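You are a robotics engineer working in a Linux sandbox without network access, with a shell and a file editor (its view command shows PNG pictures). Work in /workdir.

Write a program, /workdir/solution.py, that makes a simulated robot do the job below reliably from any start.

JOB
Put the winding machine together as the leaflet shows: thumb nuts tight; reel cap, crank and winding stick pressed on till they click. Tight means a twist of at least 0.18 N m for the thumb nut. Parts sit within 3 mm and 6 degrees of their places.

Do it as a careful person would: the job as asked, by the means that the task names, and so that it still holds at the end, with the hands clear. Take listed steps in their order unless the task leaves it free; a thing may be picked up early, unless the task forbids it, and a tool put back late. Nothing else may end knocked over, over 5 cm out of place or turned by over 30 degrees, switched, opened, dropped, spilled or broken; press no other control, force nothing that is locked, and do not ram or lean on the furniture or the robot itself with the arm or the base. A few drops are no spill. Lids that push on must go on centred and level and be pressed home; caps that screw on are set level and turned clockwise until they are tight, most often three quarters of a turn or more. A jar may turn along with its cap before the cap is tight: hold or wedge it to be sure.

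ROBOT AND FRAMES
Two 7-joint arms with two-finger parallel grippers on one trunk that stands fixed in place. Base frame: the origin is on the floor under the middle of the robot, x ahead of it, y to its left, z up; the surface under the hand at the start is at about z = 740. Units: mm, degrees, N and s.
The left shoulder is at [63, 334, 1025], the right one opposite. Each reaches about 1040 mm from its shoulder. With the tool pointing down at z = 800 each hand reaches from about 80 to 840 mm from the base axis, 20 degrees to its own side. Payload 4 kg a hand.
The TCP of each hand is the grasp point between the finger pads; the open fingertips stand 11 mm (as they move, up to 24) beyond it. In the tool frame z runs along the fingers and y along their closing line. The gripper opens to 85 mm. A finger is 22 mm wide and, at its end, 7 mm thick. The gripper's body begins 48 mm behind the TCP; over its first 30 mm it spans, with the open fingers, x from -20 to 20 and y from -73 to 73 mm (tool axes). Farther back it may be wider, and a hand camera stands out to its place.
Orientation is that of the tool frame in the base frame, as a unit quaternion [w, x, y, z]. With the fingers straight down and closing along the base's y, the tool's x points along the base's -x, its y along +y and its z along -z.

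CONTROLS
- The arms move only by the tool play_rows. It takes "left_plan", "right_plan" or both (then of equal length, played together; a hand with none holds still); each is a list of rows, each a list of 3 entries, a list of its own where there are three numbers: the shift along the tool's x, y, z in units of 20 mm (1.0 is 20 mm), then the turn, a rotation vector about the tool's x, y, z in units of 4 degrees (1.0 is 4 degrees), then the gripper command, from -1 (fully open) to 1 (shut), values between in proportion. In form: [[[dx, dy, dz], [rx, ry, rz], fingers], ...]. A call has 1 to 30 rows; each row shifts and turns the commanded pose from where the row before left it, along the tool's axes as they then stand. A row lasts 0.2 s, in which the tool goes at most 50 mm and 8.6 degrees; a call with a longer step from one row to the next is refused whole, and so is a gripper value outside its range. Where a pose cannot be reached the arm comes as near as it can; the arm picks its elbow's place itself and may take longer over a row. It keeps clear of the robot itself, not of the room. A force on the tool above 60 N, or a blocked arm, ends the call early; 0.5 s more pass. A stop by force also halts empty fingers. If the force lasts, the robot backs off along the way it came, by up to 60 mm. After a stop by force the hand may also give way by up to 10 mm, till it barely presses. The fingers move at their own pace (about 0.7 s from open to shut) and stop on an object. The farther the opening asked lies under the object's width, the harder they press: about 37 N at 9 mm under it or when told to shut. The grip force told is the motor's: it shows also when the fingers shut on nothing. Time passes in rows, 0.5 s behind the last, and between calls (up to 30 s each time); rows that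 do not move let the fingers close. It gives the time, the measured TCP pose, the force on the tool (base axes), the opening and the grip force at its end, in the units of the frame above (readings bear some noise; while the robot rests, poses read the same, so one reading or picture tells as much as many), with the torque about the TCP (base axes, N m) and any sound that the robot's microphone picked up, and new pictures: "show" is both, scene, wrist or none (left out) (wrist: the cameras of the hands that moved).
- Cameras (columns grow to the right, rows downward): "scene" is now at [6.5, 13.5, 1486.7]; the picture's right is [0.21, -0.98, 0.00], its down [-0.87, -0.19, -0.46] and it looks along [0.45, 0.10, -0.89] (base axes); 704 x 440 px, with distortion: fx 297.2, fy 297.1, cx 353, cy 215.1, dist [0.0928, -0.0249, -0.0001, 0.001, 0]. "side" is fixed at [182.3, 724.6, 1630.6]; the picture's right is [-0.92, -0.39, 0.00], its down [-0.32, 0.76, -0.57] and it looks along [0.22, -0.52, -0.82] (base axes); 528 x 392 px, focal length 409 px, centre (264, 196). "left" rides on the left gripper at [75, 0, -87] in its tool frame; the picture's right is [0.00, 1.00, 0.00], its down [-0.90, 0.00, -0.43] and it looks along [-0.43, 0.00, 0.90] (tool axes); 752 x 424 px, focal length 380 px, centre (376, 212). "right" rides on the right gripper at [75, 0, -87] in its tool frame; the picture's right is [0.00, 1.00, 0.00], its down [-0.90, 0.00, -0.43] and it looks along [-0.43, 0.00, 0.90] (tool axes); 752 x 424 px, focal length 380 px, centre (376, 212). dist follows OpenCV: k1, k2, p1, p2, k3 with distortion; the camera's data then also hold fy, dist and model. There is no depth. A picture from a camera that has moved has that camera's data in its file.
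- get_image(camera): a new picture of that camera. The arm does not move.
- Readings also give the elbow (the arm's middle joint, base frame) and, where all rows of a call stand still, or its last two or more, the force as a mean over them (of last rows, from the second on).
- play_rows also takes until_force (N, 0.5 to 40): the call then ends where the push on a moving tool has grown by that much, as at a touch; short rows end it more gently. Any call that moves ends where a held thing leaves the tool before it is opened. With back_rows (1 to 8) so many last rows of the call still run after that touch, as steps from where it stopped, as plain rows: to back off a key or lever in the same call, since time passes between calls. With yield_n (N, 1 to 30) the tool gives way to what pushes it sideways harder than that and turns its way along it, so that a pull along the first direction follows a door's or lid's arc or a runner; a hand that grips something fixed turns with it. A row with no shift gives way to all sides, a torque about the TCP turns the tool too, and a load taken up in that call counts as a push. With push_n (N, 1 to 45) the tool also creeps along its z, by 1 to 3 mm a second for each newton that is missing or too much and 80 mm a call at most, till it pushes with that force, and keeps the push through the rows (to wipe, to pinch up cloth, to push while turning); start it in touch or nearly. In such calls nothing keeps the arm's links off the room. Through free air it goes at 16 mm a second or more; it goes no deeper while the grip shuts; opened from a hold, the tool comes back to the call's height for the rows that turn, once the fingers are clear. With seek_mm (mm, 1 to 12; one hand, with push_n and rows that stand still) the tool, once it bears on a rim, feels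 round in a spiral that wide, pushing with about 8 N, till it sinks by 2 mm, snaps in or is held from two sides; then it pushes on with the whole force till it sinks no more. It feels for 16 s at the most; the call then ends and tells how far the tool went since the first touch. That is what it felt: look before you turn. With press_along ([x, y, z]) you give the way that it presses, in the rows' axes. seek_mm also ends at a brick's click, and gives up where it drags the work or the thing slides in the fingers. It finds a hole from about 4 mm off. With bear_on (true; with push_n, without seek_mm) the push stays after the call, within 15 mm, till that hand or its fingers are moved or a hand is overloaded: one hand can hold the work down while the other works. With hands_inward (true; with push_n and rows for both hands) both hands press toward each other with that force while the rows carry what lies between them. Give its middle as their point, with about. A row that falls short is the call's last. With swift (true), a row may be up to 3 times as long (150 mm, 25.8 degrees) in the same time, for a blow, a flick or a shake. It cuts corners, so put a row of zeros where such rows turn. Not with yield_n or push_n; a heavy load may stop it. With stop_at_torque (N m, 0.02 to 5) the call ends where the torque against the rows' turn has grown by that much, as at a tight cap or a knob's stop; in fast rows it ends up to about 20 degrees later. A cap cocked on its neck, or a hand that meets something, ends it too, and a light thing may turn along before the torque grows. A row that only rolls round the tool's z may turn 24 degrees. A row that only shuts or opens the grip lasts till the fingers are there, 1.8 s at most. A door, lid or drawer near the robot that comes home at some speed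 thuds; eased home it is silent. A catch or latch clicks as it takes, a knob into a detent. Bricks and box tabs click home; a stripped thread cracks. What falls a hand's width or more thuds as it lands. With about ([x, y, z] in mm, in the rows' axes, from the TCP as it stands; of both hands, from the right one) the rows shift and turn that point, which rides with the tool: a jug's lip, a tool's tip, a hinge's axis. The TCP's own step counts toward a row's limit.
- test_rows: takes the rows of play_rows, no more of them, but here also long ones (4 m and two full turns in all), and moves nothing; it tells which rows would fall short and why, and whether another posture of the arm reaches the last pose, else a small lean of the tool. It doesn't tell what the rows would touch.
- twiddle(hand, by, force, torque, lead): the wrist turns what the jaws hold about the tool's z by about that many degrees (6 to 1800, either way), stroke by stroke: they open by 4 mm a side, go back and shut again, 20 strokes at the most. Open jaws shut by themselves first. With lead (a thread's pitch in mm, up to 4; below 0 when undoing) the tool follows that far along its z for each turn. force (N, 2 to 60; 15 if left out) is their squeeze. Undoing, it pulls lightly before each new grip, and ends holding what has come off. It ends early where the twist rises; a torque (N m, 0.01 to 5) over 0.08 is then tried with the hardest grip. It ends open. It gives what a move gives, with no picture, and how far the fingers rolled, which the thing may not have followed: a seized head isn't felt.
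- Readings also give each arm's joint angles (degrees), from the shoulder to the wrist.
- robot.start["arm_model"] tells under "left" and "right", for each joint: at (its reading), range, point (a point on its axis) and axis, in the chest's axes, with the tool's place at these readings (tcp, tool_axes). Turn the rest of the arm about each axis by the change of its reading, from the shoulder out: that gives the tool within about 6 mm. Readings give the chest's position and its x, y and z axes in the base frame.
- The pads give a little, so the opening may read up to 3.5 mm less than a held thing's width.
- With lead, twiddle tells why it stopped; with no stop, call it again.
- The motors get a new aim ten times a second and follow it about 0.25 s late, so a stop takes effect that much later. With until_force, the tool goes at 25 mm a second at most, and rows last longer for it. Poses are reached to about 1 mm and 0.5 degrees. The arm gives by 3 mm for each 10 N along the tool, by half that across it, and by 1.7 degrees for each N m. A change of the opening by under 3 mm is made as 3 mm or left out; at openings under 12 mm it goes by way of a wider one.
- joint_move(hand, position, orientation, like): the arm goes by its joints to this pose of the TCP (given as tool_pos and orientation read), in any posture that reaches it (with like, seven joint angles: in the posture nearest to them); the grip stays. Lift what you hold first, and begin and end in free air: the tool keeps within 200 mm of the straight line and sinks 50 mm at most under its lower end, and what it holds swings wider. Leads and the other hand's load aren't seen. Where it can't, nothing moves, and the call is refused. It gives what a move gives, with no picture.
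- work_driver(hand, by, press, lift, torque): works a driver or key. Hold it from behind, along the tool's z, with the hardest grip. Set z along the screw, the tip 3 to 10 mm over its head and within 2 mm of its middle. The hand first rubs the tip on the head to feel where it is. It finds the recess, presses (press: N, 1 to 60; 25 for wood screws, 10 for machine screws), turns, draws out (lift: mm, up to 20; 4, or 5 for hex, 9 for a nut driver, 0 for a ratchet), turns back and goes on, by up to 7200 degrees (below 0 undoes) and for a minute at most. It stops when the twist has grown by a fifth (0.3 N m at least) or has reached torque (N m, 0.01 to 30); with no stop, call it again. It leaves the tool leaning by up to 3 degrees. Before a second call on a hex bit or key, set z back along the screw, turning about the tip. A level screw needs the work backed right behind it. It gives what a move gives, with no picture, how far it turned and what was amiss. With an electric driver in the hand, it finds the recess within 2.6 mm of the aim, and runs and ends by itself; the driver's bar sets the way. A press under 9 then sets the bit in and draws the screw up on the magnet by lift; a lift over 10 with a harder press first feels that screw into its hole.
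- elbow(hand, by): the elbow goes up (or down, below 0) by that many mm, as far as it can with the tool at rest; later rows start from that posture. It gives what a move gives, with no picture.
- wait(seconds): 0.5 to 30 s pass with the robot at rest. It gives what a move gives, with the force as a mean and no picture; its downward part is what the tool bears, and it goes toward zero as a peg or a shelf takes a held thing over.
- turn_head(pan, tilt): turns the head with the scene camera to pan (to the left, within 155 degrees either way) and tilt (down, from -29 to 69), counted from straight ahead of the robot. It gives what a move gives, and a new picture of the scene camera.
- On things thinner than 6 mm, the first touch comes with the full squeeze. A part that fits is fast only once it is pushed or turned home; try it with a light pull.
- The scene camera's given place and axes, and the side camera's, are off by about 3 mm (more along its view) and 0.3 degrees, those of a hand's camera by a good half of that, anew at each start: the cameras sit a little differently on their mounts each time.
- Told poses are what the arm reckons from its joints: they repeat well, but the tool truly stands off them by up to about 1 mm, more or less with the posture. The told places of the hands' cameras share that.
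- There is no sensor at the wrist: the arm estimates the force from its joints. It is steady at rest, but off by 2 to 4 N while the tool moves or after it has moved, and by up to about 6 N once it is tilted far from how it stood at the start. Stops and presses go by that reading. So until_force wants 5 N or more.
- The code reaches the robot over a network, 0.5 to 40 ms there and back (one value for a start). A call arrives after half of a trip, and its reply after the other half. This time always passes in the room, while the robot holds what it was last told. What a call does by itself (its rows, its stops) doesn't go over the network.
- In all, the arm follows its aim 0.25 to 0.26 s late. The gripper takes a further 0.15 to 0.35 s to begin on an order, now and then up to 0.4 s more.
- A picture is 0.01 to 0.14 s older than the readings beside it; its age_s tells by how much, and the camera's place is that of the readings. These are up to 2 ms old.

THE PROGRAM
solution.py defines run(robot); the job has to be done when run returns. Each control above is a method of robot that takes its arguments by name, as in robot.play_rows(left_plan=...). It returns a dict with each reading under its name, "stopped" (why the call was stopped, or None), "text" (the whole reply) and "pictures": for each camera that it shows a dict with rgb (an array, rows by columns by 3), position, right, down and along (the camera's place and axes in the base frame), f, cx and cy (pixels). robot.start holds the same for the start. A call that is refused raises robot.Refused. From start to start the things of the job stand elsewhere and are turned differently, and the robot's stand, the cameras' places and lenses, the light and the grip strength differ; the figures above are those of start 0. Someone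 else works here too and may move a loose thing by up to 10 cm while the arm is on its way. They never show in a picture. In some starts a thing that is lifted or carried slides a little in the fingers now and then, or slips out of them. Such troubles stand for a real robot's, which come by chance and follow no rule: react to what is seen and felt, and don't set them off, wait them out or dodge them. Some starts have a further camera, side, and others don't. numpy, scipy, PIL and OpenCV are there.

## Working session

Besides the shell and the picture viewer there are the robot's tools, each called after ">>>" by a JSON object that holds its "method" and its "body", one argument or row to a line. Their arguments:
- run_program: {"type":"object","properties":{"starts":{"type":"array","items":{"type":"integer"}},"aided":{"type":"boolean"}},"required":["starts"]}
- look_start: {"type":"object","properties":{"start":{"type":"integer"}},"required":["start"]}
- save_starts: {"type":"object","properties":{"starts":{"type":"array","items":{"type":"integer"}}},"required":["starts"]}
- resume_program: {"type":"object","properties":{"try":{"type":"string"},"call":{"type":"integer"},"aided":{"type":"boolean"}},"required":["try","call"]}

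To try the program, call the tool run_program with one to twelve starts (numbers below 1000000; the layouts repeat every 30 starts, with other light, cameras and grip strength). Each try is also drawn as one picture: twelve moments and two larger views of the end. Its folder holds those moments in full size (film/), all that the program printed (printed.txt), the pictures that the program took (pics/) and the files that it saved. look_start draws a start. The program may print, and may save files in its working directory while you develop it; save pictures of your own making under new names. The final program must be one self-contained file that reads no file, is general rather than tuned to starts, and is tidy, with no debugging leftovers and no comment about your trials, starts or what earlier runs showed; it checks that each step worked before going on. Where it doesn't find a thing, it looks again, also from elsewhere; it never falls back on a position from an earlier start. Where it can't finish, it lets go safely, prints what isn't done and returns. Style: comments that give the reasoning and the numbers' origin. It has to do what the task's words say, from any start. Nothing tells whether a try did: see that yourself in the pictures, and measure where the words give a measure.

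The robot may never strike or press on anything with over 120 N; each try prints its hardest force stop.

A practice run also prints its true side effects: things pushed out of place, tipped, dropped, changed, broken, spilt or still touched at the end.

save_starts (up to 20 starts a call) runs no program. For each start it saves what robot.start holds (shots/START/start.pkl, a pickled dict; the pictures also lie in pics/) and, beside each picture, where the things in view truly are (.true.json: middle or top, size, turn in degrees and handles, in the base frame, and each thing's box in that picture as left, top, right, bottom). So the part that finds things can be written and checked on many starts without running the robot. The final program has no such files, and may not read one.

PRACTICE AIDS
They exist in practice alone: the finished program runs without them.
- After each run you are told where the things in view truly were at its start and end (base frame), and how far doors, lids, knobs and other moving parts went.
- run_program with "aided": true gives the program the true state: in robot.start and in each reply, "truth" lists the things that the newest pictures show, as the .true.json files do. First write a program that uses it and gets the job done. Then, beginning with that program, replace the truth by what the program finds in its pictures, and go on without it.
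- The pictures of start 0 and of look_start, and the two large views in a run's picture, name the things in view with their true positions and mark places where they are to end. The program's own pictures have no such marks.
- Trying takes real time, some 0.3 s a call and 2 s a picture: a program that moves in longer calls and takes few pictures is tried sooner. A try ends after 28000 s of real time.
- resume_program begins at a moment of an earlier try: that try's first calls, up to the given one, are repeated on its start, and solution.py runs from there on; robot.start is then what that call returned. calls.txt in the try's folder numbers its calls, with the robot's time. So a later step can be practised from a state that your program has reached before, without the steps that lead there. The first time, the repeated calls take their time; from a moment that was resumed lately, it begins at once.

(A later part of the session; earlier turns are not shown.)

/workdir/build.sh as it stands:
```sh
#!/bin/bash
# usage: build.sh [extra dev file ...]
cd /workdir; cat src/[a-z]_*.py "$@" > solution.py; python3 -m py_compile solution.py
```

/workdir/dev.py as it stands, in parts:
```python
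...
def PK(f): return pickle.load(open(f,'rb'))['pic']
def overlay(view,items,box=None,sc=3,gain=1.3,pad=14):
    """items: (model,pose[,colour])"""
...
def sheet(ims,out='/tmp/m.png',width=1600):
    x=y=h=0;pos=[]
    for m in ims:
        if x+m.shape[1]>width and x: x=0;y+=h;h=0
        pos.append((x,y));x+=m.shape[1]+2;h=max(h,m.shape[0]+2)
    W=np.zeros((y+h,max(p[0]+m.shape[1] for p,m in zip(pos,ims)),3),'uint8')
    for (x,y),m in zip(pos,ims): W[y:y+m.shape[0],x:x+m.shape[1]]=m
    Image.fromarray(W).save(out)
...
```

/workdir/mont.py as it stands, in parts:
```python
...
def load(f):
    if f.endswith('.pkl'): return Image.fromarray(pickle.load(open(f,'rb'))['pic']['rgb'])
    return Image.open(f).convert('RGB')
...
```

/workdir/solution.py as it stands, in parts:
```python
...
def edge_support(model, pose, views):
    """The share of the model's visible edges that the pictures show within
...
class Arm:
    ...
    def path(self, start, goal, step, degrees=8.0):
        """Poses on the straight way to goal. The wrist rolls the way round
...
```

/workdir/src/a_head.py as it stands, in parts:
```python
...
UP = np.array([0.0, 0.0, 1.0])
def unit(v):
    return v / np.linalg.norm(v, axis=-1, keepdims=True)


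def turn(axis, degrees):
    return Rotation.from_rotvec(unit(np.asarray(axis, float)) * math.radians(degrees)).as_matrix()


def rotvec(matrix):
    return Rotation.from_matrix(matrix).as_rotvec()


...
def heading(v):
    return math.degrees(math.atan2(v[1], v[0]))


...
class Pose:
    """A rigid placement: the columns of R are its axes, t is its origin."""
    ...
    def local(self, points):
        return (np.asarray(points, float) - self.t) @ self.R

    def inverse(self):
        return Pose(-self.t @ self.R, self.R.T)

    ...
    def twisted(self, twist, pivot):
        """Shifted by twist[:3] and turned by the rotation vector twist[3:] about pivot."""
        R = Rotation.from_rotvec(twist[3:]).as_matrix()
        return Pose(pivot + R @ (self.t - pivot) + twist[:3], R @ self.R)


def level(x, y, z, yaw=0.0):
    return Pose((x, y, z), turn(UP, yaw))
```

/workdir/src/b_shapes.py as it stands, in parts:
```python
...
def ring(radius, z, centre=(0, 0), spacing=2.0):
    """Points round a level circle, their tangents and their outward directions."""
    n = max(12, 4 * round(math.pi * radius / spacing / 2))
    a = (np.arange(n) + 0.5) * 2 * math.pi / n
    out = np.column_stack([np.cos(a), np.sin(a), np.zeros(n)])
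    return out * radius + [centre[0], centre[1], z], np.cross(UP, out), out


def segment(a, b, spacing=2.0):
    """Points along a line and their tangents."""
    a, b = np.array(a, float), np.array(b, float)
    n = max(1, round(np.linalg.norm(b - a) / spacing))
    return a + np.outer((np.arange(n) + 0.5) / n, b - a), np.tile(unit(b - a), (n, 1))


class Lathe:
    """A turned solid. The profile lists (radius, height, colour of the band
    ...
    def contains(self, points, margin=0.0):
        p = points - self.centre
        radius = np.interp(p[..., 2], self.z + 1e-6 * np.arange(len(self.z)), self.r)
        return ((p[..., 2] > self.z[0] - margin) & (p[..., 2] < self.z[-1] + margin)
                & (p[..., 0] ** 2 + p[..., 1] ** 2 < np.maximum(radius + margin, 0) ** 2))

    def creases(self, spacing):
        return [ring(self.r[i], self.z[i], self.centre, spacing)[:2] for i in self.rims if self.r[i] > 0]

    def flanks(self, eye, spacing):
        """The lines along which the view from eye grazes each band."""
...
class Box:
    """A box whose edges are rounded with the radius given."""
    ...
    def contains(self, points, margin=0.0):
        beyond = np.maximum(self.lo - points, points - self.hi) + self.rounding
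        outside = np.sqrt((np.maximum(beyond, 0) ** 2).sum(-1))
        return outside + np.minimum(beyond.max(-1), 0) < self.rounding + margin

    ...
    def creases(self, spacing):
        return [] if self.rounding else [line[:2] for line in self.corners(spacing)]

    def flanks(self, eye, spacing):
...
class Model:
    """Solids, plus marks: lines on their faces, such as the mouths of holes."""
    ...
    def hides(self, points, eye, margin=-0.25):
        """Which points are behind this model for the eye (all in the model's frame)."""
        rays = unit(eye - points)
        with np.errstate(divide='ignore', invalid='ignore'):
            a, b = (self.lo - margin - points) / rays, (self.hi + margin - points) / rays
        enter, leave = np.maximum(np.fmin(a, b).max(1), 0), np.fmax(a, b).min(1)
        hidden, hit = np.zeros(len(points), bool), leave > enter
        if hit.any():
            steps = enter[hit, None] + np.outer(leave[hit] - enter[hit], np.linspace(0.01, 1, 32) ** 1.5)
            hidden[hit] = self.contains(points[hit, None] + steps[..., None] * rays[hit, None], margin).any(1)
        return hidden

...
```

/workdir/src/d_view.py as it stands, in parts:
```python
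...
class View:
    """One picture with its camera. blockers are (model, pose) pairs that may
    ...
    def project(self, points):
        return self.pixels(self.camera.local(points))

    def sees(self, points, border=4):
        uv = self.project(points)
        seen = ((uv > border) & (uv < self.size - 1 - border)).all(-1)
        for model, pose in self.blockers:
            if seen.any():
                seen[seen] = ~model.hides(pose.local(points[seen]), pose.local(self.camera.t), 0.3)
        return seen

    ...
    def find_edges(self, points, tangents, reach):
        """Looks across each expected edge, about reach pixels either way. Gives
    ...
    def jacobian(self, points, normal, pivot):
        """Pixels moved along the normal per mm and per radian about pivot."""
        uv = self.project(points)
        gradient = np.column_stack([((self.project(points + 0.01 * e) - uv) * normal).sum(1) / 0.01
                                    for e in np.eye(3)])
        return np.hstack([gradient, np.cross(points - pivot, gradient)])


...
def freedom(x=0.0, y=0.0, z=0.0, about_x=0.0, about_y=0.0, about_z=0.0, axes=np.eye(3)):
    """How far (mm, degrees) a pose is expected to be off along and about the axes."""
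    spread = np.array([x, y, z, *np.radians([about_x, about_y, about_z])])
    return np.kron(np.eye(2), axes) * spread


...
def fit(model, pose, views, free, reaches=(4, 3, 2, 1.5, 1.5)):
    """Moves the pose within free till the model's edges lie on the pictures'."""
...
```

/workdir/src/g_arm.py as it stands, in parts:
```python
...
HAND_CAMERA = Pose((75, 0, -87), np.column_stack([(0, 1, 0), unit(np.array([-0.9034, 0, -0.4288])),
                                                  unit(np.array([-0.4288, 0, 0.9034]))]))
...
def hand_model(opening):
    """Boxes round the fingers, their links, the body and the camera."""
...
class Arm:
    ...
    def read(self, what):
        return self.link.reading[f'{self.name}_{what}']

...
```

>>> {"method": "run_program", "body": {
  "starts": [28]
}}

```text
start 28: the program ran to its end; ended at 119 s after 66 calls; force stops 0; side effects: none; picture: runs/006_start28/film.png
truly, at the start (base frame, mm): drive wheel middle [473.0, -396.0, 768.0], turned -87.0 degrees; idler wheel middle [468.0, -316.0, 752.0], turned -87.0 degrees; spindle wheel middle [465.0, -246.0, 768.0], turned -87.0 degrees; spacer sleeve middle [589.0, 284.0, 755.0], turned -91.0 degrees; spacer sleeve middle [588.0, 224.0, 755.0], turned -91.0 degrees; bridge bar middle [558.0, -316.0, 761.0], turned -87.0 degrees; tension disc middle [521.0, 480.0, 744.0], turned -99.0 degrees; tension disc middle [523.0, 226.0, 749.0], turned -91.0 degrees; tension spring middle [463.0, 227.0, 753.0], turned -91.0 degrees; strip reel middle [570.0, 375.0, 758.0], turned -91.0 degrees; guide roller middle [442.0, 472.0, 752.0], turned 30.0 degrees; thumb nut middle [378.0, 345.0, 752.0], turned 51.0 degrees; thumb nut middle [404.0, 288.0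, 752.0], turned -91.0 degrees; thumb nut middle [403.0, 228.0, 752.0], turned -91.0 degrees; reel cap middle [587.0, 446.0, 748.0], turned 113.0 degrees; hand crank middle [390.0, -369.0, 754.0], turned -111.0 degrees
truly, at the end (base frame, mm): drive wheel middle [473.0, -396.0, 768.0], turned -87.0 degrees; idler wheel middle [468.0, -316.0, 752.0], turned -87.0 degrees; spindle wheel middle [465.0, -246.0, 768.0], turned -87.0 degrees; spacer sleeve middle [589.0, 284.0, 755.0], turned -91.0 degrees; spacer sleeve middle [588.0, 224.0, 755.0], turned -91.0 degrees; bridge bar middle [558.0, -316.0, 761.0], turned -87.0 degrees; tension disc middle [521.0, 480.0, 744.0], turned -99.0 degrees; tension disc middle [523.0, 226.0, 749.0], turned -91.0 degrees; tension spring middle [463.0, 227.0, 753.0], turned -91.0 degrees; strip reel middle [570.0, 375.0, 758.0], turned -91.0 degrees; guide roller middle [442.0, 472.0, 752.0], turned 30.0 degrees; thumb nut middle [378.0, 345.0, 752.0], turned 51.0 degrees; thumb nut middle [404.0, 288.0, 752.0], turned -91.0 degrees; thumb nut middle [403.0, 228.0, 752.0], turned -91.0 degrees; reel cap middle [587.0, 446.0, 748.0], turned 113.0 degrees; hand crank middle [390.0, -369.0, 754.0], turned -111.0 degrees
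. 42. 48. 68.] None
v13 left t 51.5 err [ 0.  -0.3 -1. ] [ 0.2  0.2 -0.1] J [49.8, 64.9, 9.2, 44.1, 16.2, 96.6, 44.4] canon [47. 65.  0. 44. 23. 97. 41.] None
v14 left t 57.6 err [ 0.4 -0.4 -0.9] [-0.1  0.1 -0.2] J [26.8, 42.0, 16.0, 98.0, -63.2, 51.5, -59.3] canon [ 17.  41.   0.  98. -53.  43. -66.] None
v15 right t 66.4 err [-0.4 -0.1 -0.8] [-0.1 -0.2 -0.2] J [24.5, 42.7, -26.1, 75.8, 19.4, 65.7, 127.4] canon [ 38.  40.   0.  76.  -0.  64. 142.] None
v16 right t 70.0 err [-0.6 -0.4 -0.6] [-0.2 -0.   0.2] J [29.6, 40.2, -3.1, 80.0, 2.3, 59.9, 57.1] canon [31. 40.  0. 80. -0. 60. 59.] None
v17 right t 71.7 err [-0.6 -0.3 -1. ] [-0.2 -0.   0.2] J [39.5, 49.5, -3.2, 61.1, 2.6, 69.5, 47.7] canon [41. 49.  0. 61. -0. 70. 49.] None
v18 right t 74.5 err [ 0.  -0.4 -1.3] [0.1 0.  0.1] J [42.3, 43.7, 11.6, 71.3, -8.8, 65.8, -0.1] canon [37. 44.  0. 71. -0. 66. -7.] None
v19 right t 77.1 err [-0.5  0.1 -1. ] [-0.2 -0.1  0.1] J [53.2, 40.9, 25.2, 79.7, -17.9, 63.4, -45.3] canon [ 39.  40.   0.  79.  -0.  62. -59.] None
v20 right t 80.1 err [-0.4 -0.5 -0.8] [-0.2 -0.   0.2] J [56.5, 48.4, 40.4, 72.8, -31.0, 69.7, -105.0] canon [  37.   44.    0.   72.   -0.   64. -127.] None
v21 right t 87.8 err [ 0.2 -0.6 -1.1] [ 0.   0.1 -0. ] J [33.1, 54.4, -16.2, 61.6, 14.2, 65.8, 101.3] canon [ 40.  53.   0.  62.  -0.  65. 110.] None
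v22 right t 89.8 err [-0.1 -0.3 -1.2] [-0.  -0.1 -0. ] J [19.1, 49.3, -19.8, 74.0, 17.4, 59.5, 118.5] canon [ 29.  47.   0.  74.  -0.  58. 131.] None
v23 right t 92.8 err [ 0.3 -0.5 -0.8] [ 0.1  0.1 -0. ] J [35.4, 47.3, -1.7, 74.7, 1.4, 57.9, 52.7] canon [37. 47.  0. 75. -0. 58. 53.] None
v24 right t 95.2 err [-0.2 -0.6 -1. ] [ 0.2 -0.2  0.1] J [32.9, 41.7, 7.6, 86.9, -6.6, 51.6, 27.0] canon [29. 42.  0. 86. -0. 52. 21.] None
v25 right t 97.8 err [-0.5 -1.1 -1.3] [-0.1  0.2  0.3] J [53.4, 50.2, 21.5, 71.1, -18.6, 62.3, -30.0] canon [ 43.  49.   0.  71.  -0.  60. -43.] None
v26 right t 99.8 err [-0.3 -0.8 -1.1] [-0.   0.1 -0.1] J [45.4, 42.7, 22.0, 87.5, -18.5, 53.5, -17.6] canon [ 33.  42.   0.  87.  -0.  52. -33.] None
v27 right t 104.9 err [-0.2 -1.  -1.4] [-0. -0. -0.] J [56.2, 42.9, 3.0, 90.5, 37.5, 49.9, 70.5] canon [55. 43.  0. 90. 40. 51. 69.] None
v28 right t 107.7 err [ 0.2 -0.6 -0.7] [-0.2 -0.2  0.2] J [51.0, 68.3, 10.2, 36.0, 14.9, 101.2, 44.7] canon [ 48.  68.   0.  35.  23. 103.  41.] None
v29 right t 113.9 err [-0.2 -0.6 -0.6] [0.2 0.  0.2] J [29.5, 42.6, 16.0, 96.6, -63.8, 50.4, -61.8] canon [ 20.  42.   0.  96. -53.  42. -69.] None
```

```bash
cd /workdir; cat $(ls -d runs/* | tail -1)/printed.txt | cut -c1-200 | head -34
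```

```text
posture left t 4.0 err [0.  0.3 0.3] [-0.1  0.1  0.2] J [-14.1, 9.8, -2.5, 108.6, 0.4, 61.6, 101.2] canon [-12.  10.   0. 109.   0.  61. 102.] None
rque: [0.26, 0.05, -0.1]
right_grip_width: 85.3
right_finger_force: 0.0
right_joint angles: [1.4, 34.5, -39.4, 74.0, 21.4, 78.8, 140.2]
right_elbow: [295.0, -331.0, 1374.1]
chest position: [0.0, -0.0, 1024.8]
chest axes: [[1.0, 0.0, 0.0], [0.0, 1.0, 0.0], [0.0, 0.0, 1.0]]
head pan, tilt: [4.1, 58.7]
posture right t 6.6 err [-0.3 -0.3  0.3] [ 0.3 -0.2  0.1] J [-14.7, 9.6, -3.0, 108.9, 0.2, 61.4, 101.8] canon [-12.  10.   0. 109.  -0.  61. 102.] None
.08, 0.18, 0.04]
right_grip_width: 85.3
right_finger_force: 0.0
right_joint angles: [-14.7, 9.6, -3.0, 108.9, 0.2, 61.4, 101.8]
right_elbow: [125.8, -352.9, 1440.1]
chest position: [-0.1, -0.0, 1024.8]
chest axes: [[1.0, -0.0001, 0.0], [0.0001, 1.0, 0.0], [0.0, 0.0, 1.0]]
head pan, tilt: [4.1, 58.7]
v0 left t 10.2 err [ 0.  -0.1 -0.1] [-0.2  0.1  0. ] J [22.2, 40.6, -24.7, 79.3, 17.4, 63.8, 130.7] canon [ 36.  38.   0.  80.   0.  62. 144.] None
v1 left t 13.7 err [-0.1 -0.4 -0.9] [ 0.   0.2 -0.2] J [37.7, 47.2, -2.7, 65.7, 2.0, 67.2, 49.8] canon [39. 47.  0. 66.  0. 67. 51.] None
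v2 left t 15.5 err [ 0.   0.2 -0.4] [-0.2  0.   0. ] J [27.6, 38.5, -2.2, 83.2, 1.5, 58.3, 60.0] canon [29. 38.  0. 83.  0. 58. 61.] None
v3 left t 18.3 err [-0.3 -0.5 -1.4] [-0.1  0.1  0.1] J [40.9, 41.9, 12.4, 75.1, -9.3, 64.1, 2.3] canon [34. 42.  0. 75.  0. 64. -4.] None
v4 left t 20.9 err [-0.5 -0.1 -1.1] [-0.2 -0.  -0.1] J [51.9, 39.0, 26.1, 83.7, -18.6, 61.5, -41.9] canon [ 37.  38.   0.  83.   0.  60. -57.] None
v5 left t 23.9 err [-0.4 -0.8 -1.5] [ 0.2 -0.1  0. ] J [56.4, 47.2, 42.5, 76.7, -32.0, 68.3, -101.5] canon [  34.   42.    0.   76.    0.   62. -124.] None
v6 left t 31.6 err [-0.3  0.  -1. ] [ 0.1 -0.2  0.3] J [17.2, 44.9, -19.8, 83.6, 17.3, 54.4, 108.0] canon [ 29.  43.   0.  84.   0.  53. 121.] None
v7 left t 33.6 err [-0.1 -0.1 -0.9] [-0.   0.1  0. ] J [28.2, 56.1, -20.4, 59.1, 18.1, 67.7, 113.0] canon [ 37.  54.   0.  60.   0.  66. 123.] None
v8 left t 36.5 err [-0.3 -0.3 -1. ] [-0.2 -0.1  0. ] J [31.5, 45.7, -4.9, 78.6, 4.2, 55.7, 52.7] canon [34. 45.  0. 78.  0. 56. 56.] None
v9 left t 38.9 err [-0.7  0.  -1.1] [ 0.   0.1 -0.1] J [44.5, 52.5, 7.1, 63.5, -6.3, 64.5, 12.7] canon [41. 52.  0. 63.  0. 64.  9.] None
v10 left t 41.5 err [ 0.  -0.3 -1.1] [-0.2  0.  -0.1] J [41.9, 39.9, 18.4, 92.4, -15.5, 50.1, -17.5] canon [ 31.  39.   0.  92.   0.  49. -31.] None
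v11 left t 43.5 err [-0.6 -0.4 -0.9] [0. 0. 0.] J [49.7, 48.6, 18.1, 73.8, -15.7, 60.0, -29.5] canon [ 40.  48.   0.  73.   0.  59. -40.] None
v12 left t 48.7 err [-0.3  0.1 -0.9] [0.1 0.  0.1] J [54.0, 40.9, 2.1, 94.8, 39.9, 47.7, 69.1] canon [53. 41.  0. 95. 42. 48. 68.] None
v13 left t 51.5 err [ 0.  -0.3 -1. ] [ 0.2  0.2 -0.1] J [49.8, 64.9, 9.2, 44.1, 16.2, 96.6, 44.4] canon [47. 65.  0. 44. 23. 97. 41.] None
v14 left t 57.6 err [ 0.4 -0.4 -0.9] [-0.1  0.1 -0.2] J [26.8, 42.0, 16.0, 98.0, -63.2, 51.5, -59.3] canon [ 17.  41.   0.  98. -53.  43. -66.] None
v15 right t 66.4 err [-0.4 -0.1 -0.8] [-0.1 -0.2 -0.2] J [24.5, 42.7, -26.1, 75.8, 19.4, 65.7, 127.4] canon [ 38.  40.   0.  76.  -0.  64. 142.] None
```

```bash
cd /workdir; cat > t_base.py <<'E'
from dev import *
G=dict(L=140,W=63,rho=1.5,sLu=-50,sRu=122,v=32,sp=-3.5,idl=28.3,drv=76,wr=8,wh=2,sh=40,ph=18,ru=-105,rv=-24,rh=39,tu=-35,tv=-37,th=45,ou=30,ov=-41,oh=29,l0=57,l1=127,m0=-51.3,m1=-39,lz=0.2,r8=4,r6=3,rr=4,ro=3,ch=1.2,T=8)
def base(g):
    def pin(r,h,c): return Lathe([(r,0,None),(r,h-g['ch'],None),(r-g['ch'],h,None)],c,rims=[1,2])
    S=[Box((-g['L'],-g['W'],-g['T']),(g['L'],g['W'],0),rounding=g['rho']),pin(g['r8'],g['sh'],(g['sLu'],g['v'])),pin(g['r8'],g['sh'],(g['sRu'],g['v'])),pin(g['rr'],g['rh'],(g['ru'],g['rv'])),pin(g['r8'],g['th'],(g['tu'],g['tv'])),pin(g['ro'],g['oh'],(g['ou'],g['ov']))]
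    mk=[]
    for k in ('sp','idl','drv'): S+=[pin(g['r6'],g['ph'],(g[k],g['v'])),Lathe([(g['wr'],0,None),(g['wr'],g['wh'],None)],(g[k],g['v']),rims=[])]; mk+=[ring(g['wr'],g['wh'],(g[k],g['v']))]
    c=[(g['l0'],g['m0'],g['lz']),(g['l1'],g['m0'],g['lz']),(g['l1'],g['m1'],g['lz']),(g['l0'],g['m1'],g['lz'])]
    return S,mk+[segment(c[i],c[(i+1)%4]) for i in range(4)]
# fixed-count sampling so that geometry can be differentiated numerically
import dev
def allpts(g,eye,counts=None):
    rec=[];it=iter(counts or [])
    def seg(a,b,spacing=2.0):
        a,b=np.array(a,float),np.array(b,float); n=next(it) if counts else max(1,round(np.linalg.norm(b-a)/spacing)); rec.append(n)
        return a+np.outer((np.arange(n)+.5)/n,b-a),np.tile(unit(b-a),(n,1))
    return rec
D=[pickle.load(open(f,'rb')) for f in sorted(glob.glob('runs/006_start28/b*.pkl'))]
V=[]
for d in D:
    v=View(d['pic']); v.blockers.append((hand_model(85),v.told@HAND_CAMERA.inverse())); V.append(v)
def mk(g):
    S,m=base(g); return S,m
def pts(g,eye):
    S,m=base(g)
    L=[l for s in S[1:] for l in s.creases(2.)]; nc=sum(len(l[0]) for l in L)
    L+=[l for s in S for l in s.flanks(eye,2.)]+[x[:2] for x in m]
    return np.vstack([l[0] for l in L]),np.vstack([l[1] for l in L]),nc
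G={k:v+0.0137 for k,v in G.items()}
M=Model(*base(G),crease_weight=0)
P=[fit(M,level(523,13,748,-90),[v],freedom(5,5,3,.2,.2,1),(14,10,6,4,3,2,1.5,1.5)) for v in V]
keys=[k for k in G if k not in('T',)]
F=freedom(3,3,3,.15,.15,1)
T0=[Pose(p.t,level(0,0,0,-90).R) for p in P]; tot=[np.linalg.solve(F,np.r_[p.t-t.t,rotvec(p.R@t.R.T)]) for p,t in zip(P,T0)]
for it,reach in enumerate((3,3,2,2,1.5,1.5)):
    M=Model(*base(G),crease_weight=0); N=len(keys)+6*len(V); H=np.eye(N)*1.; rhs=np.zeros(N); res=[]
    for i,(v,p) in enumerate(zip(V,P)):
        eye=p.local(v.camera.t); X,T,nc=pts(G,eye)
        keep=~M.hides(X,eye)&v.sees(p(X))&~((np.arange(len(X))<nc)&M.contains(X+unit(X-eye),-0.02))
        Xw=p(X[keep]); n,off,cl=v.find_edges(Xw,T[keep]@p.R.T,reach); J=v.jacobian(Xw,n,p.t)
        A=np.zeros((len(Xw),N))
        for j,k in enumerate(keys):
            g=dict(G); g[k]+=1e-5; X2=pts(g,eye)[0]
            if len(X2)==len(X): A[:,j]=(((X2-X)[keep]/1e-5@p.R.T)*J[:,:3]).sum(1)
        A[:,len(keys)+6*i:len(keys)+6*i+6]=J@F
        w=cl/(1+(off/(0.6*reach))**2)**2
        H+=(A.T*w)@A; rhs+=(A.T*w)@off; rhs[len(keys)+6*i:len(keys)+6*i+6]-=tot[i]; res.append(np.sqrt((w*off**2).sum()/w.sum()))
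    H[0,0]+=1e7
    s=np.linalg.solve(H,rhs)
    for j,k in enumerate(keys): G[k]+=s[j]
    for i in range(len(V)): tot[i]=tot[i]+s[len(keys)+6*i:][:6]; P[i]=T0[i].twisted(F@tot[i],T0[i].t)
    print(it,np.mean(res).round(3))
print({k:round(float(v),2) for k,v in G.items()})
for p,d in zip(P,D): print(d['hand'],p.t.round(2),np.degrees(rotvec(p.R@turn(UP,90))).round(2))
M=Model(*base(G),crease_weight=0)
sheet([overlay(V[i],[(M,P[i])],sc=2.2) for i in (7,23,27)],width=2000)
pickle.dump([(p.t,p.R) for p in P],open('/tmp/P.pkl','wb'))
E
time python3 t_base.py
```

```text
0 0.581
1 0.519
2 0.403
3 0.386
4 0.325
5 0.318
{'L': 140.01, 'W': 64.14, 'rho': -1.12, 'sLu': -50.33, 'sRu': 123.04, 'v': 30.71, 'sp': -3.52, 'idl': 28.23, 'drv': 76.17, 'wr': 8.08, 'wh': 3.36, 'sh': 41.33, 'ph': 19.94, 'ru': -105.83, 'rv': -24.86, 'rh': 38.94, 'tu': -35.44, 'tv': -37.9, 'th': 45.1, 'ou': 30.12, 'ov': -41.95, 'oh': 29.03, 'l0': 57.41, 'l1': 128.48, 'm0': -52.21, 'm1': -39.9, 'lz': 0.7, 'r8': 3.94, 'r6': 2.89, 'rr': 3.95, 'ro': 2.92, 'ch': 1.41, 'T': 8.01}
left [528.46  11.01 743.25] [ 0.11 -0.16 -0.  ]
left [526.93   9.7  745.24] [-0.29  0.13  0.03]
left [527.08   9.5  745.25] [-0.09  0.19  0.08]
left [525.88  10.92 742.67] [-0.11  0.05  0.05]
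left [526.55   9.78 743.44] [ 0.05 -0.06  0.05]
left [527.63   9.31 742.33] [-0.11 -0.11 -0.14]
left [527.62  11.11 743.61] [-0.07 -0.25 -0.14]
left [527.75  11.98 744.24] [-0.24 -0.19 -0.09]
left [526.28  11.54 743.69] [-0.27  0.23  0.06]
left [527.45  10.71 745.68] [-0.15  0.01  0.01]
left [526.26   9.75 743.67] [ 0.01 -0.04 -0.06]
left [526.13  10.61 743.77] [-0.17  0.01  0.03]
left [529.93  12.75 744.27] [-0.02  0.07  0.05]
left [527.25  11.17 746.05] [0.02 0.15 0.24]
left [527.1    7.33 745.1 ] [ 0.16 -0.18  0.16]
right [530.18  11.32 743.24] [ 0.15 -0.    0.05]
right [528.88   8.44 742.18] [-0.09 -0.08 -0.03]
right [529.46  10.07 743.86] [-0.2  -0.11 -0.22]
right [526.48   8.98 742.72] [ 0.   -0.08  0.03]
right [526.12  10.7  743.03] [-0.1   0.01  0.03]
right [527.74   9.15 745.7 ] [0.03 0.32 0.05]
right [530.11   9.75 743.96] [ 0.23 -0.15  0.11]
right [527.17  15.25 750.11] [-0.11  0.3  -0.16]
right [528.76   8.25 742.69] [-0.1  -0.18 -0.04]
right [526.88   9.44 743.05] [ 0.18  0.09 -0.02]
right [526.09   9.42 743.68] [ 0.03 -0.07 -0.08]
right [525.65  10.48 742.45] [ 0.12 -0.   -0.12]
right [531.63   9.42 745.27] [ 0.18 -0.03  0.16]
right [528.5    7.08 745.63] [ 0.17 -0.12  0.07]
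right [528.   11.3 746.5] [0.04 0.2  0.27]
real	0m41.425s
user	0m45.443s
sys	0m0.765s
```

View /tmp/m.png

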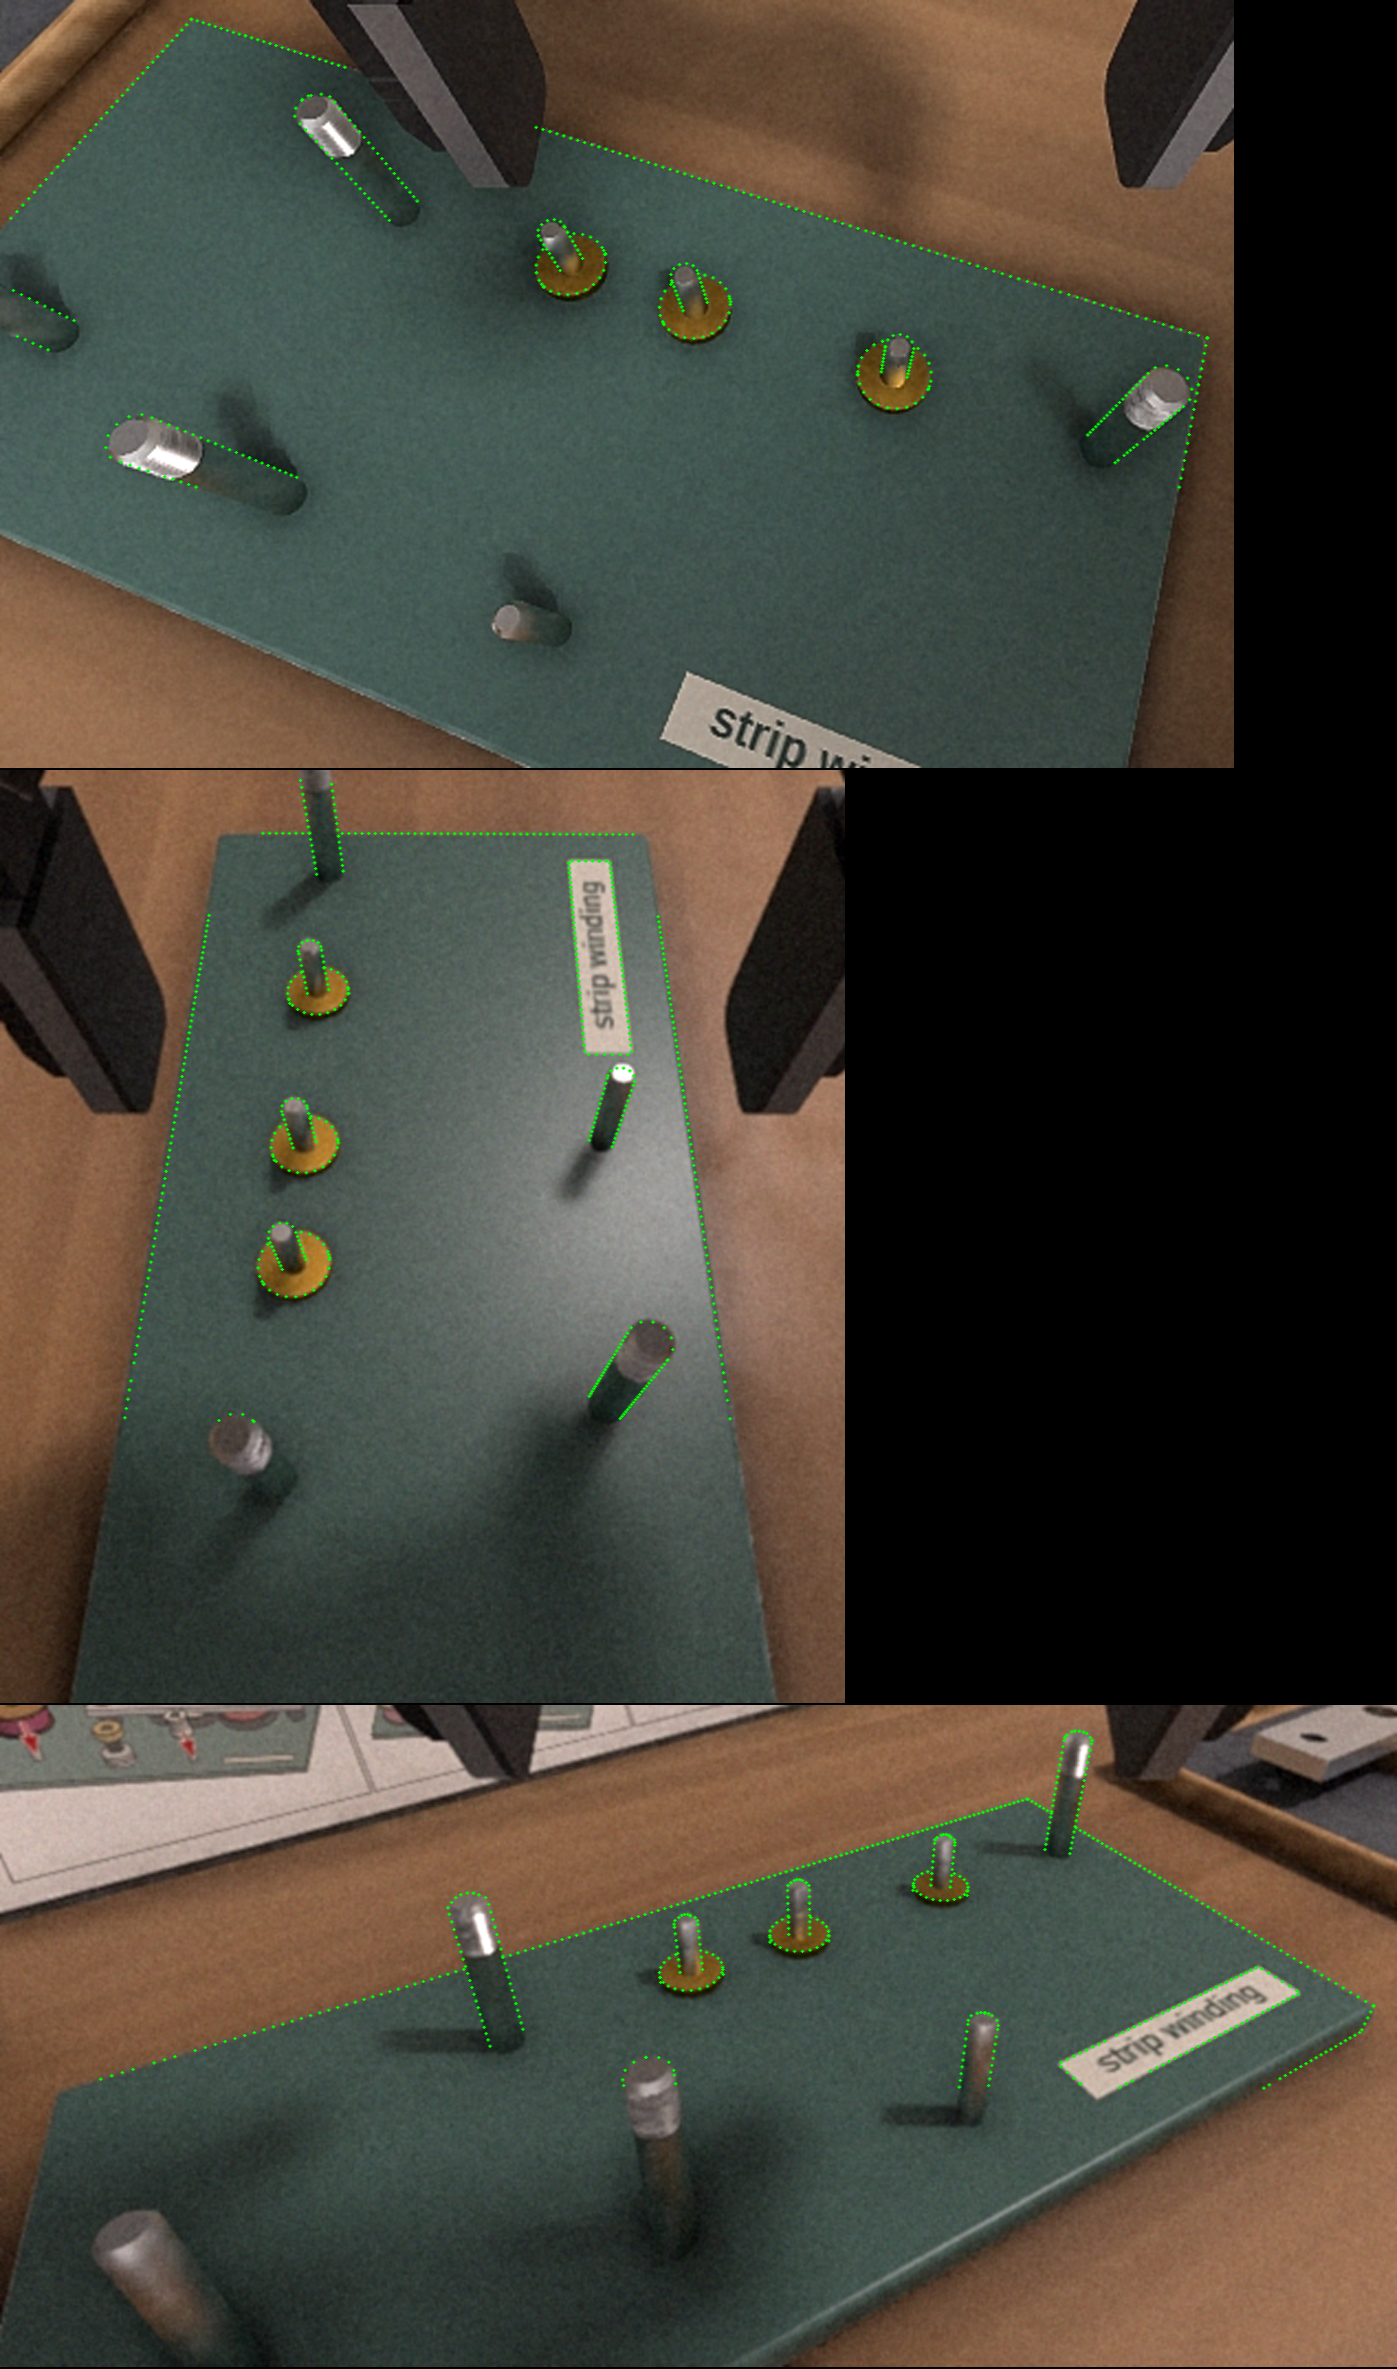

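```bash
cd /workdir; python3 - <<'E'
s=open('src/b_shapes.py').read()
s=s.replace("        enter, leave = np.maximum(np.fmin(a, b).max(1), 0), np.fmax(a, b).min(1)\n",
"        enter = np.maximum(np.fmin(a, b).max(1), 0)\n        leave = np.minimum(np.fmax(a, b).min(1), np.linalg.norm(eye - points, axis=1) - 25)\n")
open('src/b_shapes.py','w').write(s)
s=open('t_base.py').read()
i=s.index("G={k:v+0.0137"); 
s=s[:i]+'''G.update(L=139,W=63.5,rho=1.0,sLu=-50,sRu=122,v=31,wh=3,sh=40.5,ph=19.5,rv=-24.5,tv=-37.5,ov=-41.5,l1=127.4,m0=-51.7,m1=-39.5)
G={k:v+0.0137 for k,v in G.items()}
M=Model(*base(G),crease_weight=0)
P=[fit(M,level(527,10,747,-90),[v],freedom(3,3,3,.2,.2,.3),(10,6,4,3,2,1.5,1.5)) for v in V]
keys=[k for k in G if k not in('T',)]
FV=freedom(.35,.35,.35,.07,.07,.07); FB=freedom(20,20,20,.001,.001,3); FM=freedom(1.5,1.5,1.5,.17,.17,.17)
B0=level(527,10,748,-90); K=len(keys); N=K+18+6*len(V); x=np.zeros(N)
def cam(i):
    h=int(D[i]['hand']=='right'); m=Pose().twisted(FM@x[K+6+6*h:K+12+6*h],np.zeros(3)); c=V[i].told@m
    return c.twisted(FV@x[K+18+6*i:K+24+6*i],(V[i].told@HAND_CAMERA.inverse()).t)
for it,reach in enumerate((3,3,2,2,1.5,1.5,1.5)):
    M=Model(*base(G),crease_weight=0); H=np.eye(N)*1.; rhs=-x.copy(); rhs[:K]=0; res=[]; p=B0.twisted(FB@x[K:K+6],B0.t)
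    for i,v in enumerate(V):
        v.camera=cam(i); pi=P[i] if it==0 else p
        eye=pi.local(v.camera.t); X,T,nc=pts(G,eye)
        keep=~M.hides(X,eye)&v.sees(pi(X))&~((np.arange(len(X))<nc)&M.contains(X+unit(X-eye),-0.02))
        Xw=pi(X[keep]); n,off,cl=v.find_edges(Xw,T[keep]@pi.R.T,reach); w=cl/(1+(off/(0.6*reach))**2)**2; res.append(np.sqrt((w*off**2).sum()/w.sum()))
        off=off+((v.project(Xw)-v.project(p(X[keep])))*n).sum(1)
        J=v.jacobian(Xw,n,p.t); A=np.zeros((len(Xw),N))
        for j,k in enumerate(keys):
            g=dict(G); g[k]+=1e-5; X2=pts(g,eye)[0]
            if len(X2)==len(X): A[:,j]=(((X2-X)[keep]/1e-5@p.R.T)*J[:,:3]).sum(1)
        A[:,K:K+6]=J@FB; h=int(D[i]['hand']=='right')
        A[:,K+6+6*h:K+12+6*h]=-v.jacobian(Xw,n,v.camera.t)@np.kron(np.eye(2),v.camera.R)@FM
        A[:,K+18+6*i:K+24+6*i]=-v.jacobian(Xw,n,(v.told@HAND_CAMERA.inverse()).t)@FV
        H+=(A.T*w)@A; rhs+=(A.T*w)@off
    s=np.linalg.solve(H,rhs); x+=s
    for j,k in enumerate(keys): G[k]+=s[j]
    print(it,np.mean(res).round(3))
print({k:round(float(v),2) for k,v in G.items()})
print('base',p.t.round(2),heading(p.R[:,0]))
for h in (0,1): print('mount',(FM@x[K+6+6*h:K+12+6*h]*[1,1,1,57.3,57.3,57.3]).round(2))
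E=np.array([FV@x[K+18+6*i:K+24+6*i]*[1,1,1,57.3,57.3,57.3] for i in range(len(V))]); print(E.round(2)[::2]); print(E.std(0))
M=Model(*base(G),crease_weight=0)
sheet([overlay(V[i],[(M,p)],sc=2) for i in (7,27)],width=2000)
'''
open('t_base.py','w').write(s)
E
time python3 t_base.py
```

```text
0 0.624
1 0.511
2 0.364
3 0.319
4 0.268
5 0.26
6 0.254
{'L': 139.91, 'W': 64.96, 'rho': 1.98, 'sLu': -49.97, 'sRu': 121.83, 'v': 29.98, 'sp': -3.53, 'idl': 27.93, 'drv': 75.38, 'wr': 8.0, 'wh': 3.07, 'sh': 40.6, 'ph': 19.58, 'ru': -104.92, 'rv': -24.92, 'rh': 38.38, 'tu': -35.01, 'tv': -37.94, 'th': 44.32, 'ou': 29.94, 'ov': -41.91, 'oh': 28.43, 'l0': 56.83, 'l1': 126.99, 'm0': -52.02, 'm1': -39.84, 'lz': 0.23, 'r8': 3.94, 'r6': 2.92, 'rr': 3.98, 'ro': 2.93, 'ch': 1.66, 'T': 8.01}
base [527.8   10.66 748.42] -89.99430422001755
mount [-0.01  0.6  -2.75 -0.06 -0.14 -0.04]
mount [-0.47 -0.44 -3.13 -0.11 -0.09  0.  ]
[[ 0.45  0.18 -0.09  0.03 -0.01  0.01]
 [ 0.25  0.09  0.32  0.01 -0.01 -0.01]
 [ 0.35 -0.13 -0.1   0.01 -0.01 -0.01]
 [ 0.61  0.09  0.13 -0.01 -0.    0.01]
 [ 0.55  0.06  0.14  0.04 -0.03  0.02]
 [ 0.49 -0.22  0.13  0.01  0.    0.  ]
 [ 0.16 -0.14  0.11 -0.   -0.04 -0.03]
 [ 0.71  0.15 -0.13  0.03 -0.02 -0.  ]
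 [-0.39  0.18 -0.13  0.03  0.    0.  ]
 [-0.35 -0.16  0.24  0.01  0.01  0.03]
 [-0.43 -0.03  0.23  0.01  0.06  0.01]
 [-0.37  0.37  0.   -0.07  0.05  0.03]
 [-0.37 -0.08 -0.14 -0.02  0.02 -0.02]
 [-0.48  0.02  0.08  0.    0.04  0.  ]
 [-0.23 -0.14  0.02  0.02  0.02 -0.  ]]
[0.41323385 0.15968967 0.1467272  0.02351581 0.0277579  0.01488176]
real	0m43.696s
user	0m51.446s
sys	0m0.552s
```

```bash
cd /workdir
cat > src/c_parts.py <<'E'

# ---------------------------------------------------------------- the kit
# Sizes in mm, measured from hand-camera pictures of the kit. A part's frame
# has its origin in the middle of its underside, on its bore, and z up.

TABLE = 740.0
PLATE_THICKNESS, TRAY_FLOOR = 8.0, 5.0

# Pins of the base plate: place in the plate's frame (x along it to the right,
# y away from the label, z = 0 on its top), radius and height.
PINS = {'spindle': (-3.5, 30, 3, 20), 'idler': (28, 30, 3, 20), 'drive': (75.5, 30, 3, 20),
        'left stud': (-50, 30, 4, 41), 'right stud': (122, 30, 4, 41), 'tension': (-35, -38, 4, 45),
        'roller': (30, -42, 3, 29), 'reel': (-105, -25, 4, 39)}


def plate_model():
    solids = [Box((-140, -65, -PLATE_THICKNESS), (140, 65, 0), 'green', rounding=2)]
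    label = [(57, -52, 0.2), (127, -52, 0.2), (127, -40, 0.2), (57, -40, 0.2)]
    marks = [segment(label[i - 1], label[i]) for i in range(4)]
    for name, (x, y, radius, height) in PINS.items():
        solids.append(Lathe([(radius, 0, None), (radius, height - 2, None), (radius - 1.6, height - 0.4, None)],
                            (x, y), rims=(1, 2)))
        if name in ('spindle', 'idler', 'drive'):       # the wheels run on brass washers
            solids.append(Lathe([(8, 0, None), (8, 3, None)], (x, y), rims=()))
            marks.append(ring(8, 3, (x, y)))
    return Model(solids, marks, crease_weight=0)


def wheel_model(radius, colour, shaft):
    face = radius - 2.5                                 # the rest is the rubber tyre
    solids = [Lathe([(3.5, 0, colour), (face, 0, 'black'), (radius, 0.6, 'black'), (radius, 13.4, 'black'),
                     (face, 14, colour), (6 if shaft else 4, 14, None)], rims=(2, 3))]
    marks = [ring(face, 14), ring(face, 0), ring(3.6, 0)]
    if shaft:
        solids.append(Lathe([(6, 14, 'steel'), (6, 46, None), (5, 47, 'steel'), (0, 47, None)]))
    else:
        marks.append(ring(3.6, 14))
    return Model(solids, marks)


def bored(profile, bore, rims=None, spacing=1.5):
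    """A turned part with a bore right through."""
    height = profile[-1][1]
    return Model([Lathe(profile, rims=rims)], [ring(bore, 0, spacing=spacing), ring(bore, height, spacing=spacing)],
                 spacing)


PLATE = plate_model()
MODELS = {
    'spindle wheel': wheel_model(12, 'blue', True),
    'idler wheel': wheel_model(19, 'white', False),
    'drive wheel': wheel_model(28, 'red', True),
    'sleeve': bored([(5, 0, 'black'), (9, 0, 'black'), (9, 20, 'black'), (5, 20, None)], 4.8, (1, 2)),
    'bridge bar': Model([Box((-100, -14, 0), (100, 14, 8), 'steel')],
                        [ring(r, z, (x, 0)) for x, r in ((-86, 5), (-39.5, 7), (39.5, 7), (86, 5)) for z in (0, 8)]),
    'thumb nut': bored([(5, 0, 'brass'), (8.5, 0, 'brass'), (8.5, 5, 'brass'), (12.7, 5, 'brass'), (12.7, 13.3, 'brass'),
                        (12, 14, 'brass'), (5, 14, None)], 4.6, (1, 3, 4)),
    'disc': bored([(5, 0, 'steel'), (8, 0, 'steel'), (8, 2, 'steel'), (13, 2, 'steel'), (13, 7, 'steel'), (5.5, 8, None)],
                  5, (1, 3, 4)),
    'spring': bored([(5, 0, None), (6.5, 0, 'steel'), (6.5, 16, 'steel'), (5, 16, None)], 5, (1, 2), 1.2),
    'roller': bored([(4, 0, 'white'), (10, 0, 'white'), (10, 3, 'white'), (8.5, 7, 'white'), (8.5, 17, 'white'),
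                     (10, 21, 'white'), (10, 24, 'white'), (4, 24, None)], 3.7, (1, 2, 5, 6)),
    'reel': bored([(5, 0, 'wood'), (25, 0, 'wood'), (25, 3, 'wood'), (23.5, 3, 'pink'), (23.5, 23, 'wood'),
                   (25, 23, 'wood'), (25, 26, 'wood'), (5, 26, None)], 4.5, (1, 2, 5, 6), 2.0),
    'cap': Model([Lathe([(4.5, 0, 'yellow'), (9, 0, 'yellow'), (9, 13, 'yellow'), (6, 16, 'yellow'), (0, 16, None)],
                        rims=(1, 2, 3))], [ring(4.2, 0)], 1.5),
    'stick': Model([Lathe([(6, 0, 'wood'), (14, 0, 'wood'), (14, 8, 'wood'), (8, 56, 'wood'), (5, 60, 'wood'), (0, 60, None)],
                          rims=(1, 3))], [ring(6, 0)]),
    # The crank's x points from the hub to the knob.
    'crank': Model([Lathe([(6, 0, 'steel'), (10, 0, 'steel'), (10, 14, 'steel'), (0, 14, None)], rims=(1, 2)),
                    Box((8, -6, 8), (44, 6, 14), 'steel'),
                    Lathe([(7, 14, 'black'), (7.5, 33, 'black'), (5, 36, 'black'), (0, 36, None)], (37, 0))],
                   [ring(6, 0)], 1.5),
}

E
cat > t_parts.py <<'E'
from dev import *
d='runs/005_start23/'
C={'nut':('thumb nut',497,230),'spring':('spring',557,230),'disc':('disc',617,230),'roller':('roller',491,333),'cap':('cap',582,380),'reel':('reel',662,380),'sleeve':('sleeve',682,290),
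'drive':('drive wheel',586,-366),'idler':('idler wheel',481,-402),'spindle':('spindle wheel',576,-216),'crank':('crank',491,-296),'stick':('stick',487,-230),'bar':('bridge bar',671,-286)}
ims=[]
for k in sys.argv[1:]:
    n,x,y=C[k]; M=MODELS[n]
    for s in 'ts':
        if not os.path.exists(d+k+'_'+s+'.pkl'): continue
        v=View(PK(d+k+'_'+s+'.pkl'))
        p=fit(M,level(x,y,757 if k=='bar' else 745,-86),[v],freedom(3,3,3,0,0,.5),(10,6,4,3,2,1.5,1.5,1.5))
        print(k,s,p.t.round(1),np.round(edge_support(M,p,[v]),2))
        ims.append(overlay(v,[(M,p)],sc=3 if k in('reel','drive','bar') else 4,pad=10))
sheet(ims)
E
python3 t_parts.py nut spring disc roller cap sleeve reel drive idler spindle crank stick bar
```

```text
nut t [495.8 230.2 743.3] [ 0.69 96.2 ]
nut s [499.7 230.1 740.9] [  0.75 103.6 ]
spring t [556.  230.4 740.7] [  0.68 100.  ]
spring s [556.2 230.3 746.5] [  0.53 100.8 ]
disc t [615.4 230.3 743.3] [ 0.7 95.6]
disc s [617.8 230.1 746.3] [ 0.38 96.  ]
roller t [489.8 333.1 743.7] [  0.78 107.  ]
roller s [491.  333.2 742.7] [  0.77 128.4 ]
cap t [580.6 380.3 743.3] [ 0.9 73.2]
cap s [585.1 380.3 741.1] [ 0.75 74.8 ]
sleeve t [681.  290.2 741.6] [ 0.68 90.6 ]
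sleeve s [685.9 289.9 740.4] [ 0.83 91.8 ]
reel t [660.6 380.5 743.1] [  0.9 159.4]
reel s [662.  379.9 742.4] [  0.77 199.2 ]
drive t [ 588.9 -367.3  739.4] [  0.87 253.4 ]
drive s [ 591.5 -367.2  740.8] [  0.81 243.2 ]
idler t [ 484.8 -402.6  739.1] [  0.85 148.2 ]
idler s [ 487.6 -402.5  740.7] [  0.83 150.8 ]
spindle t [ 579.8 -217.5  739.6] [  0.8 128.6]
crank t [ 494.9 -297.6  736.6] [  0.73 180.  ]
crank s [ 496.6 -297.8  741.4] [  0.55 189.2 ]
stick t [ 488.6 -227.1  744.3] [ 0.24 90.6 ]
stick s [ 486.6 -226.8  751.8] [ 0.51 92.8 ]
bar t [ 673.9 -287.   753.1] [  0.85 348.  ]
```

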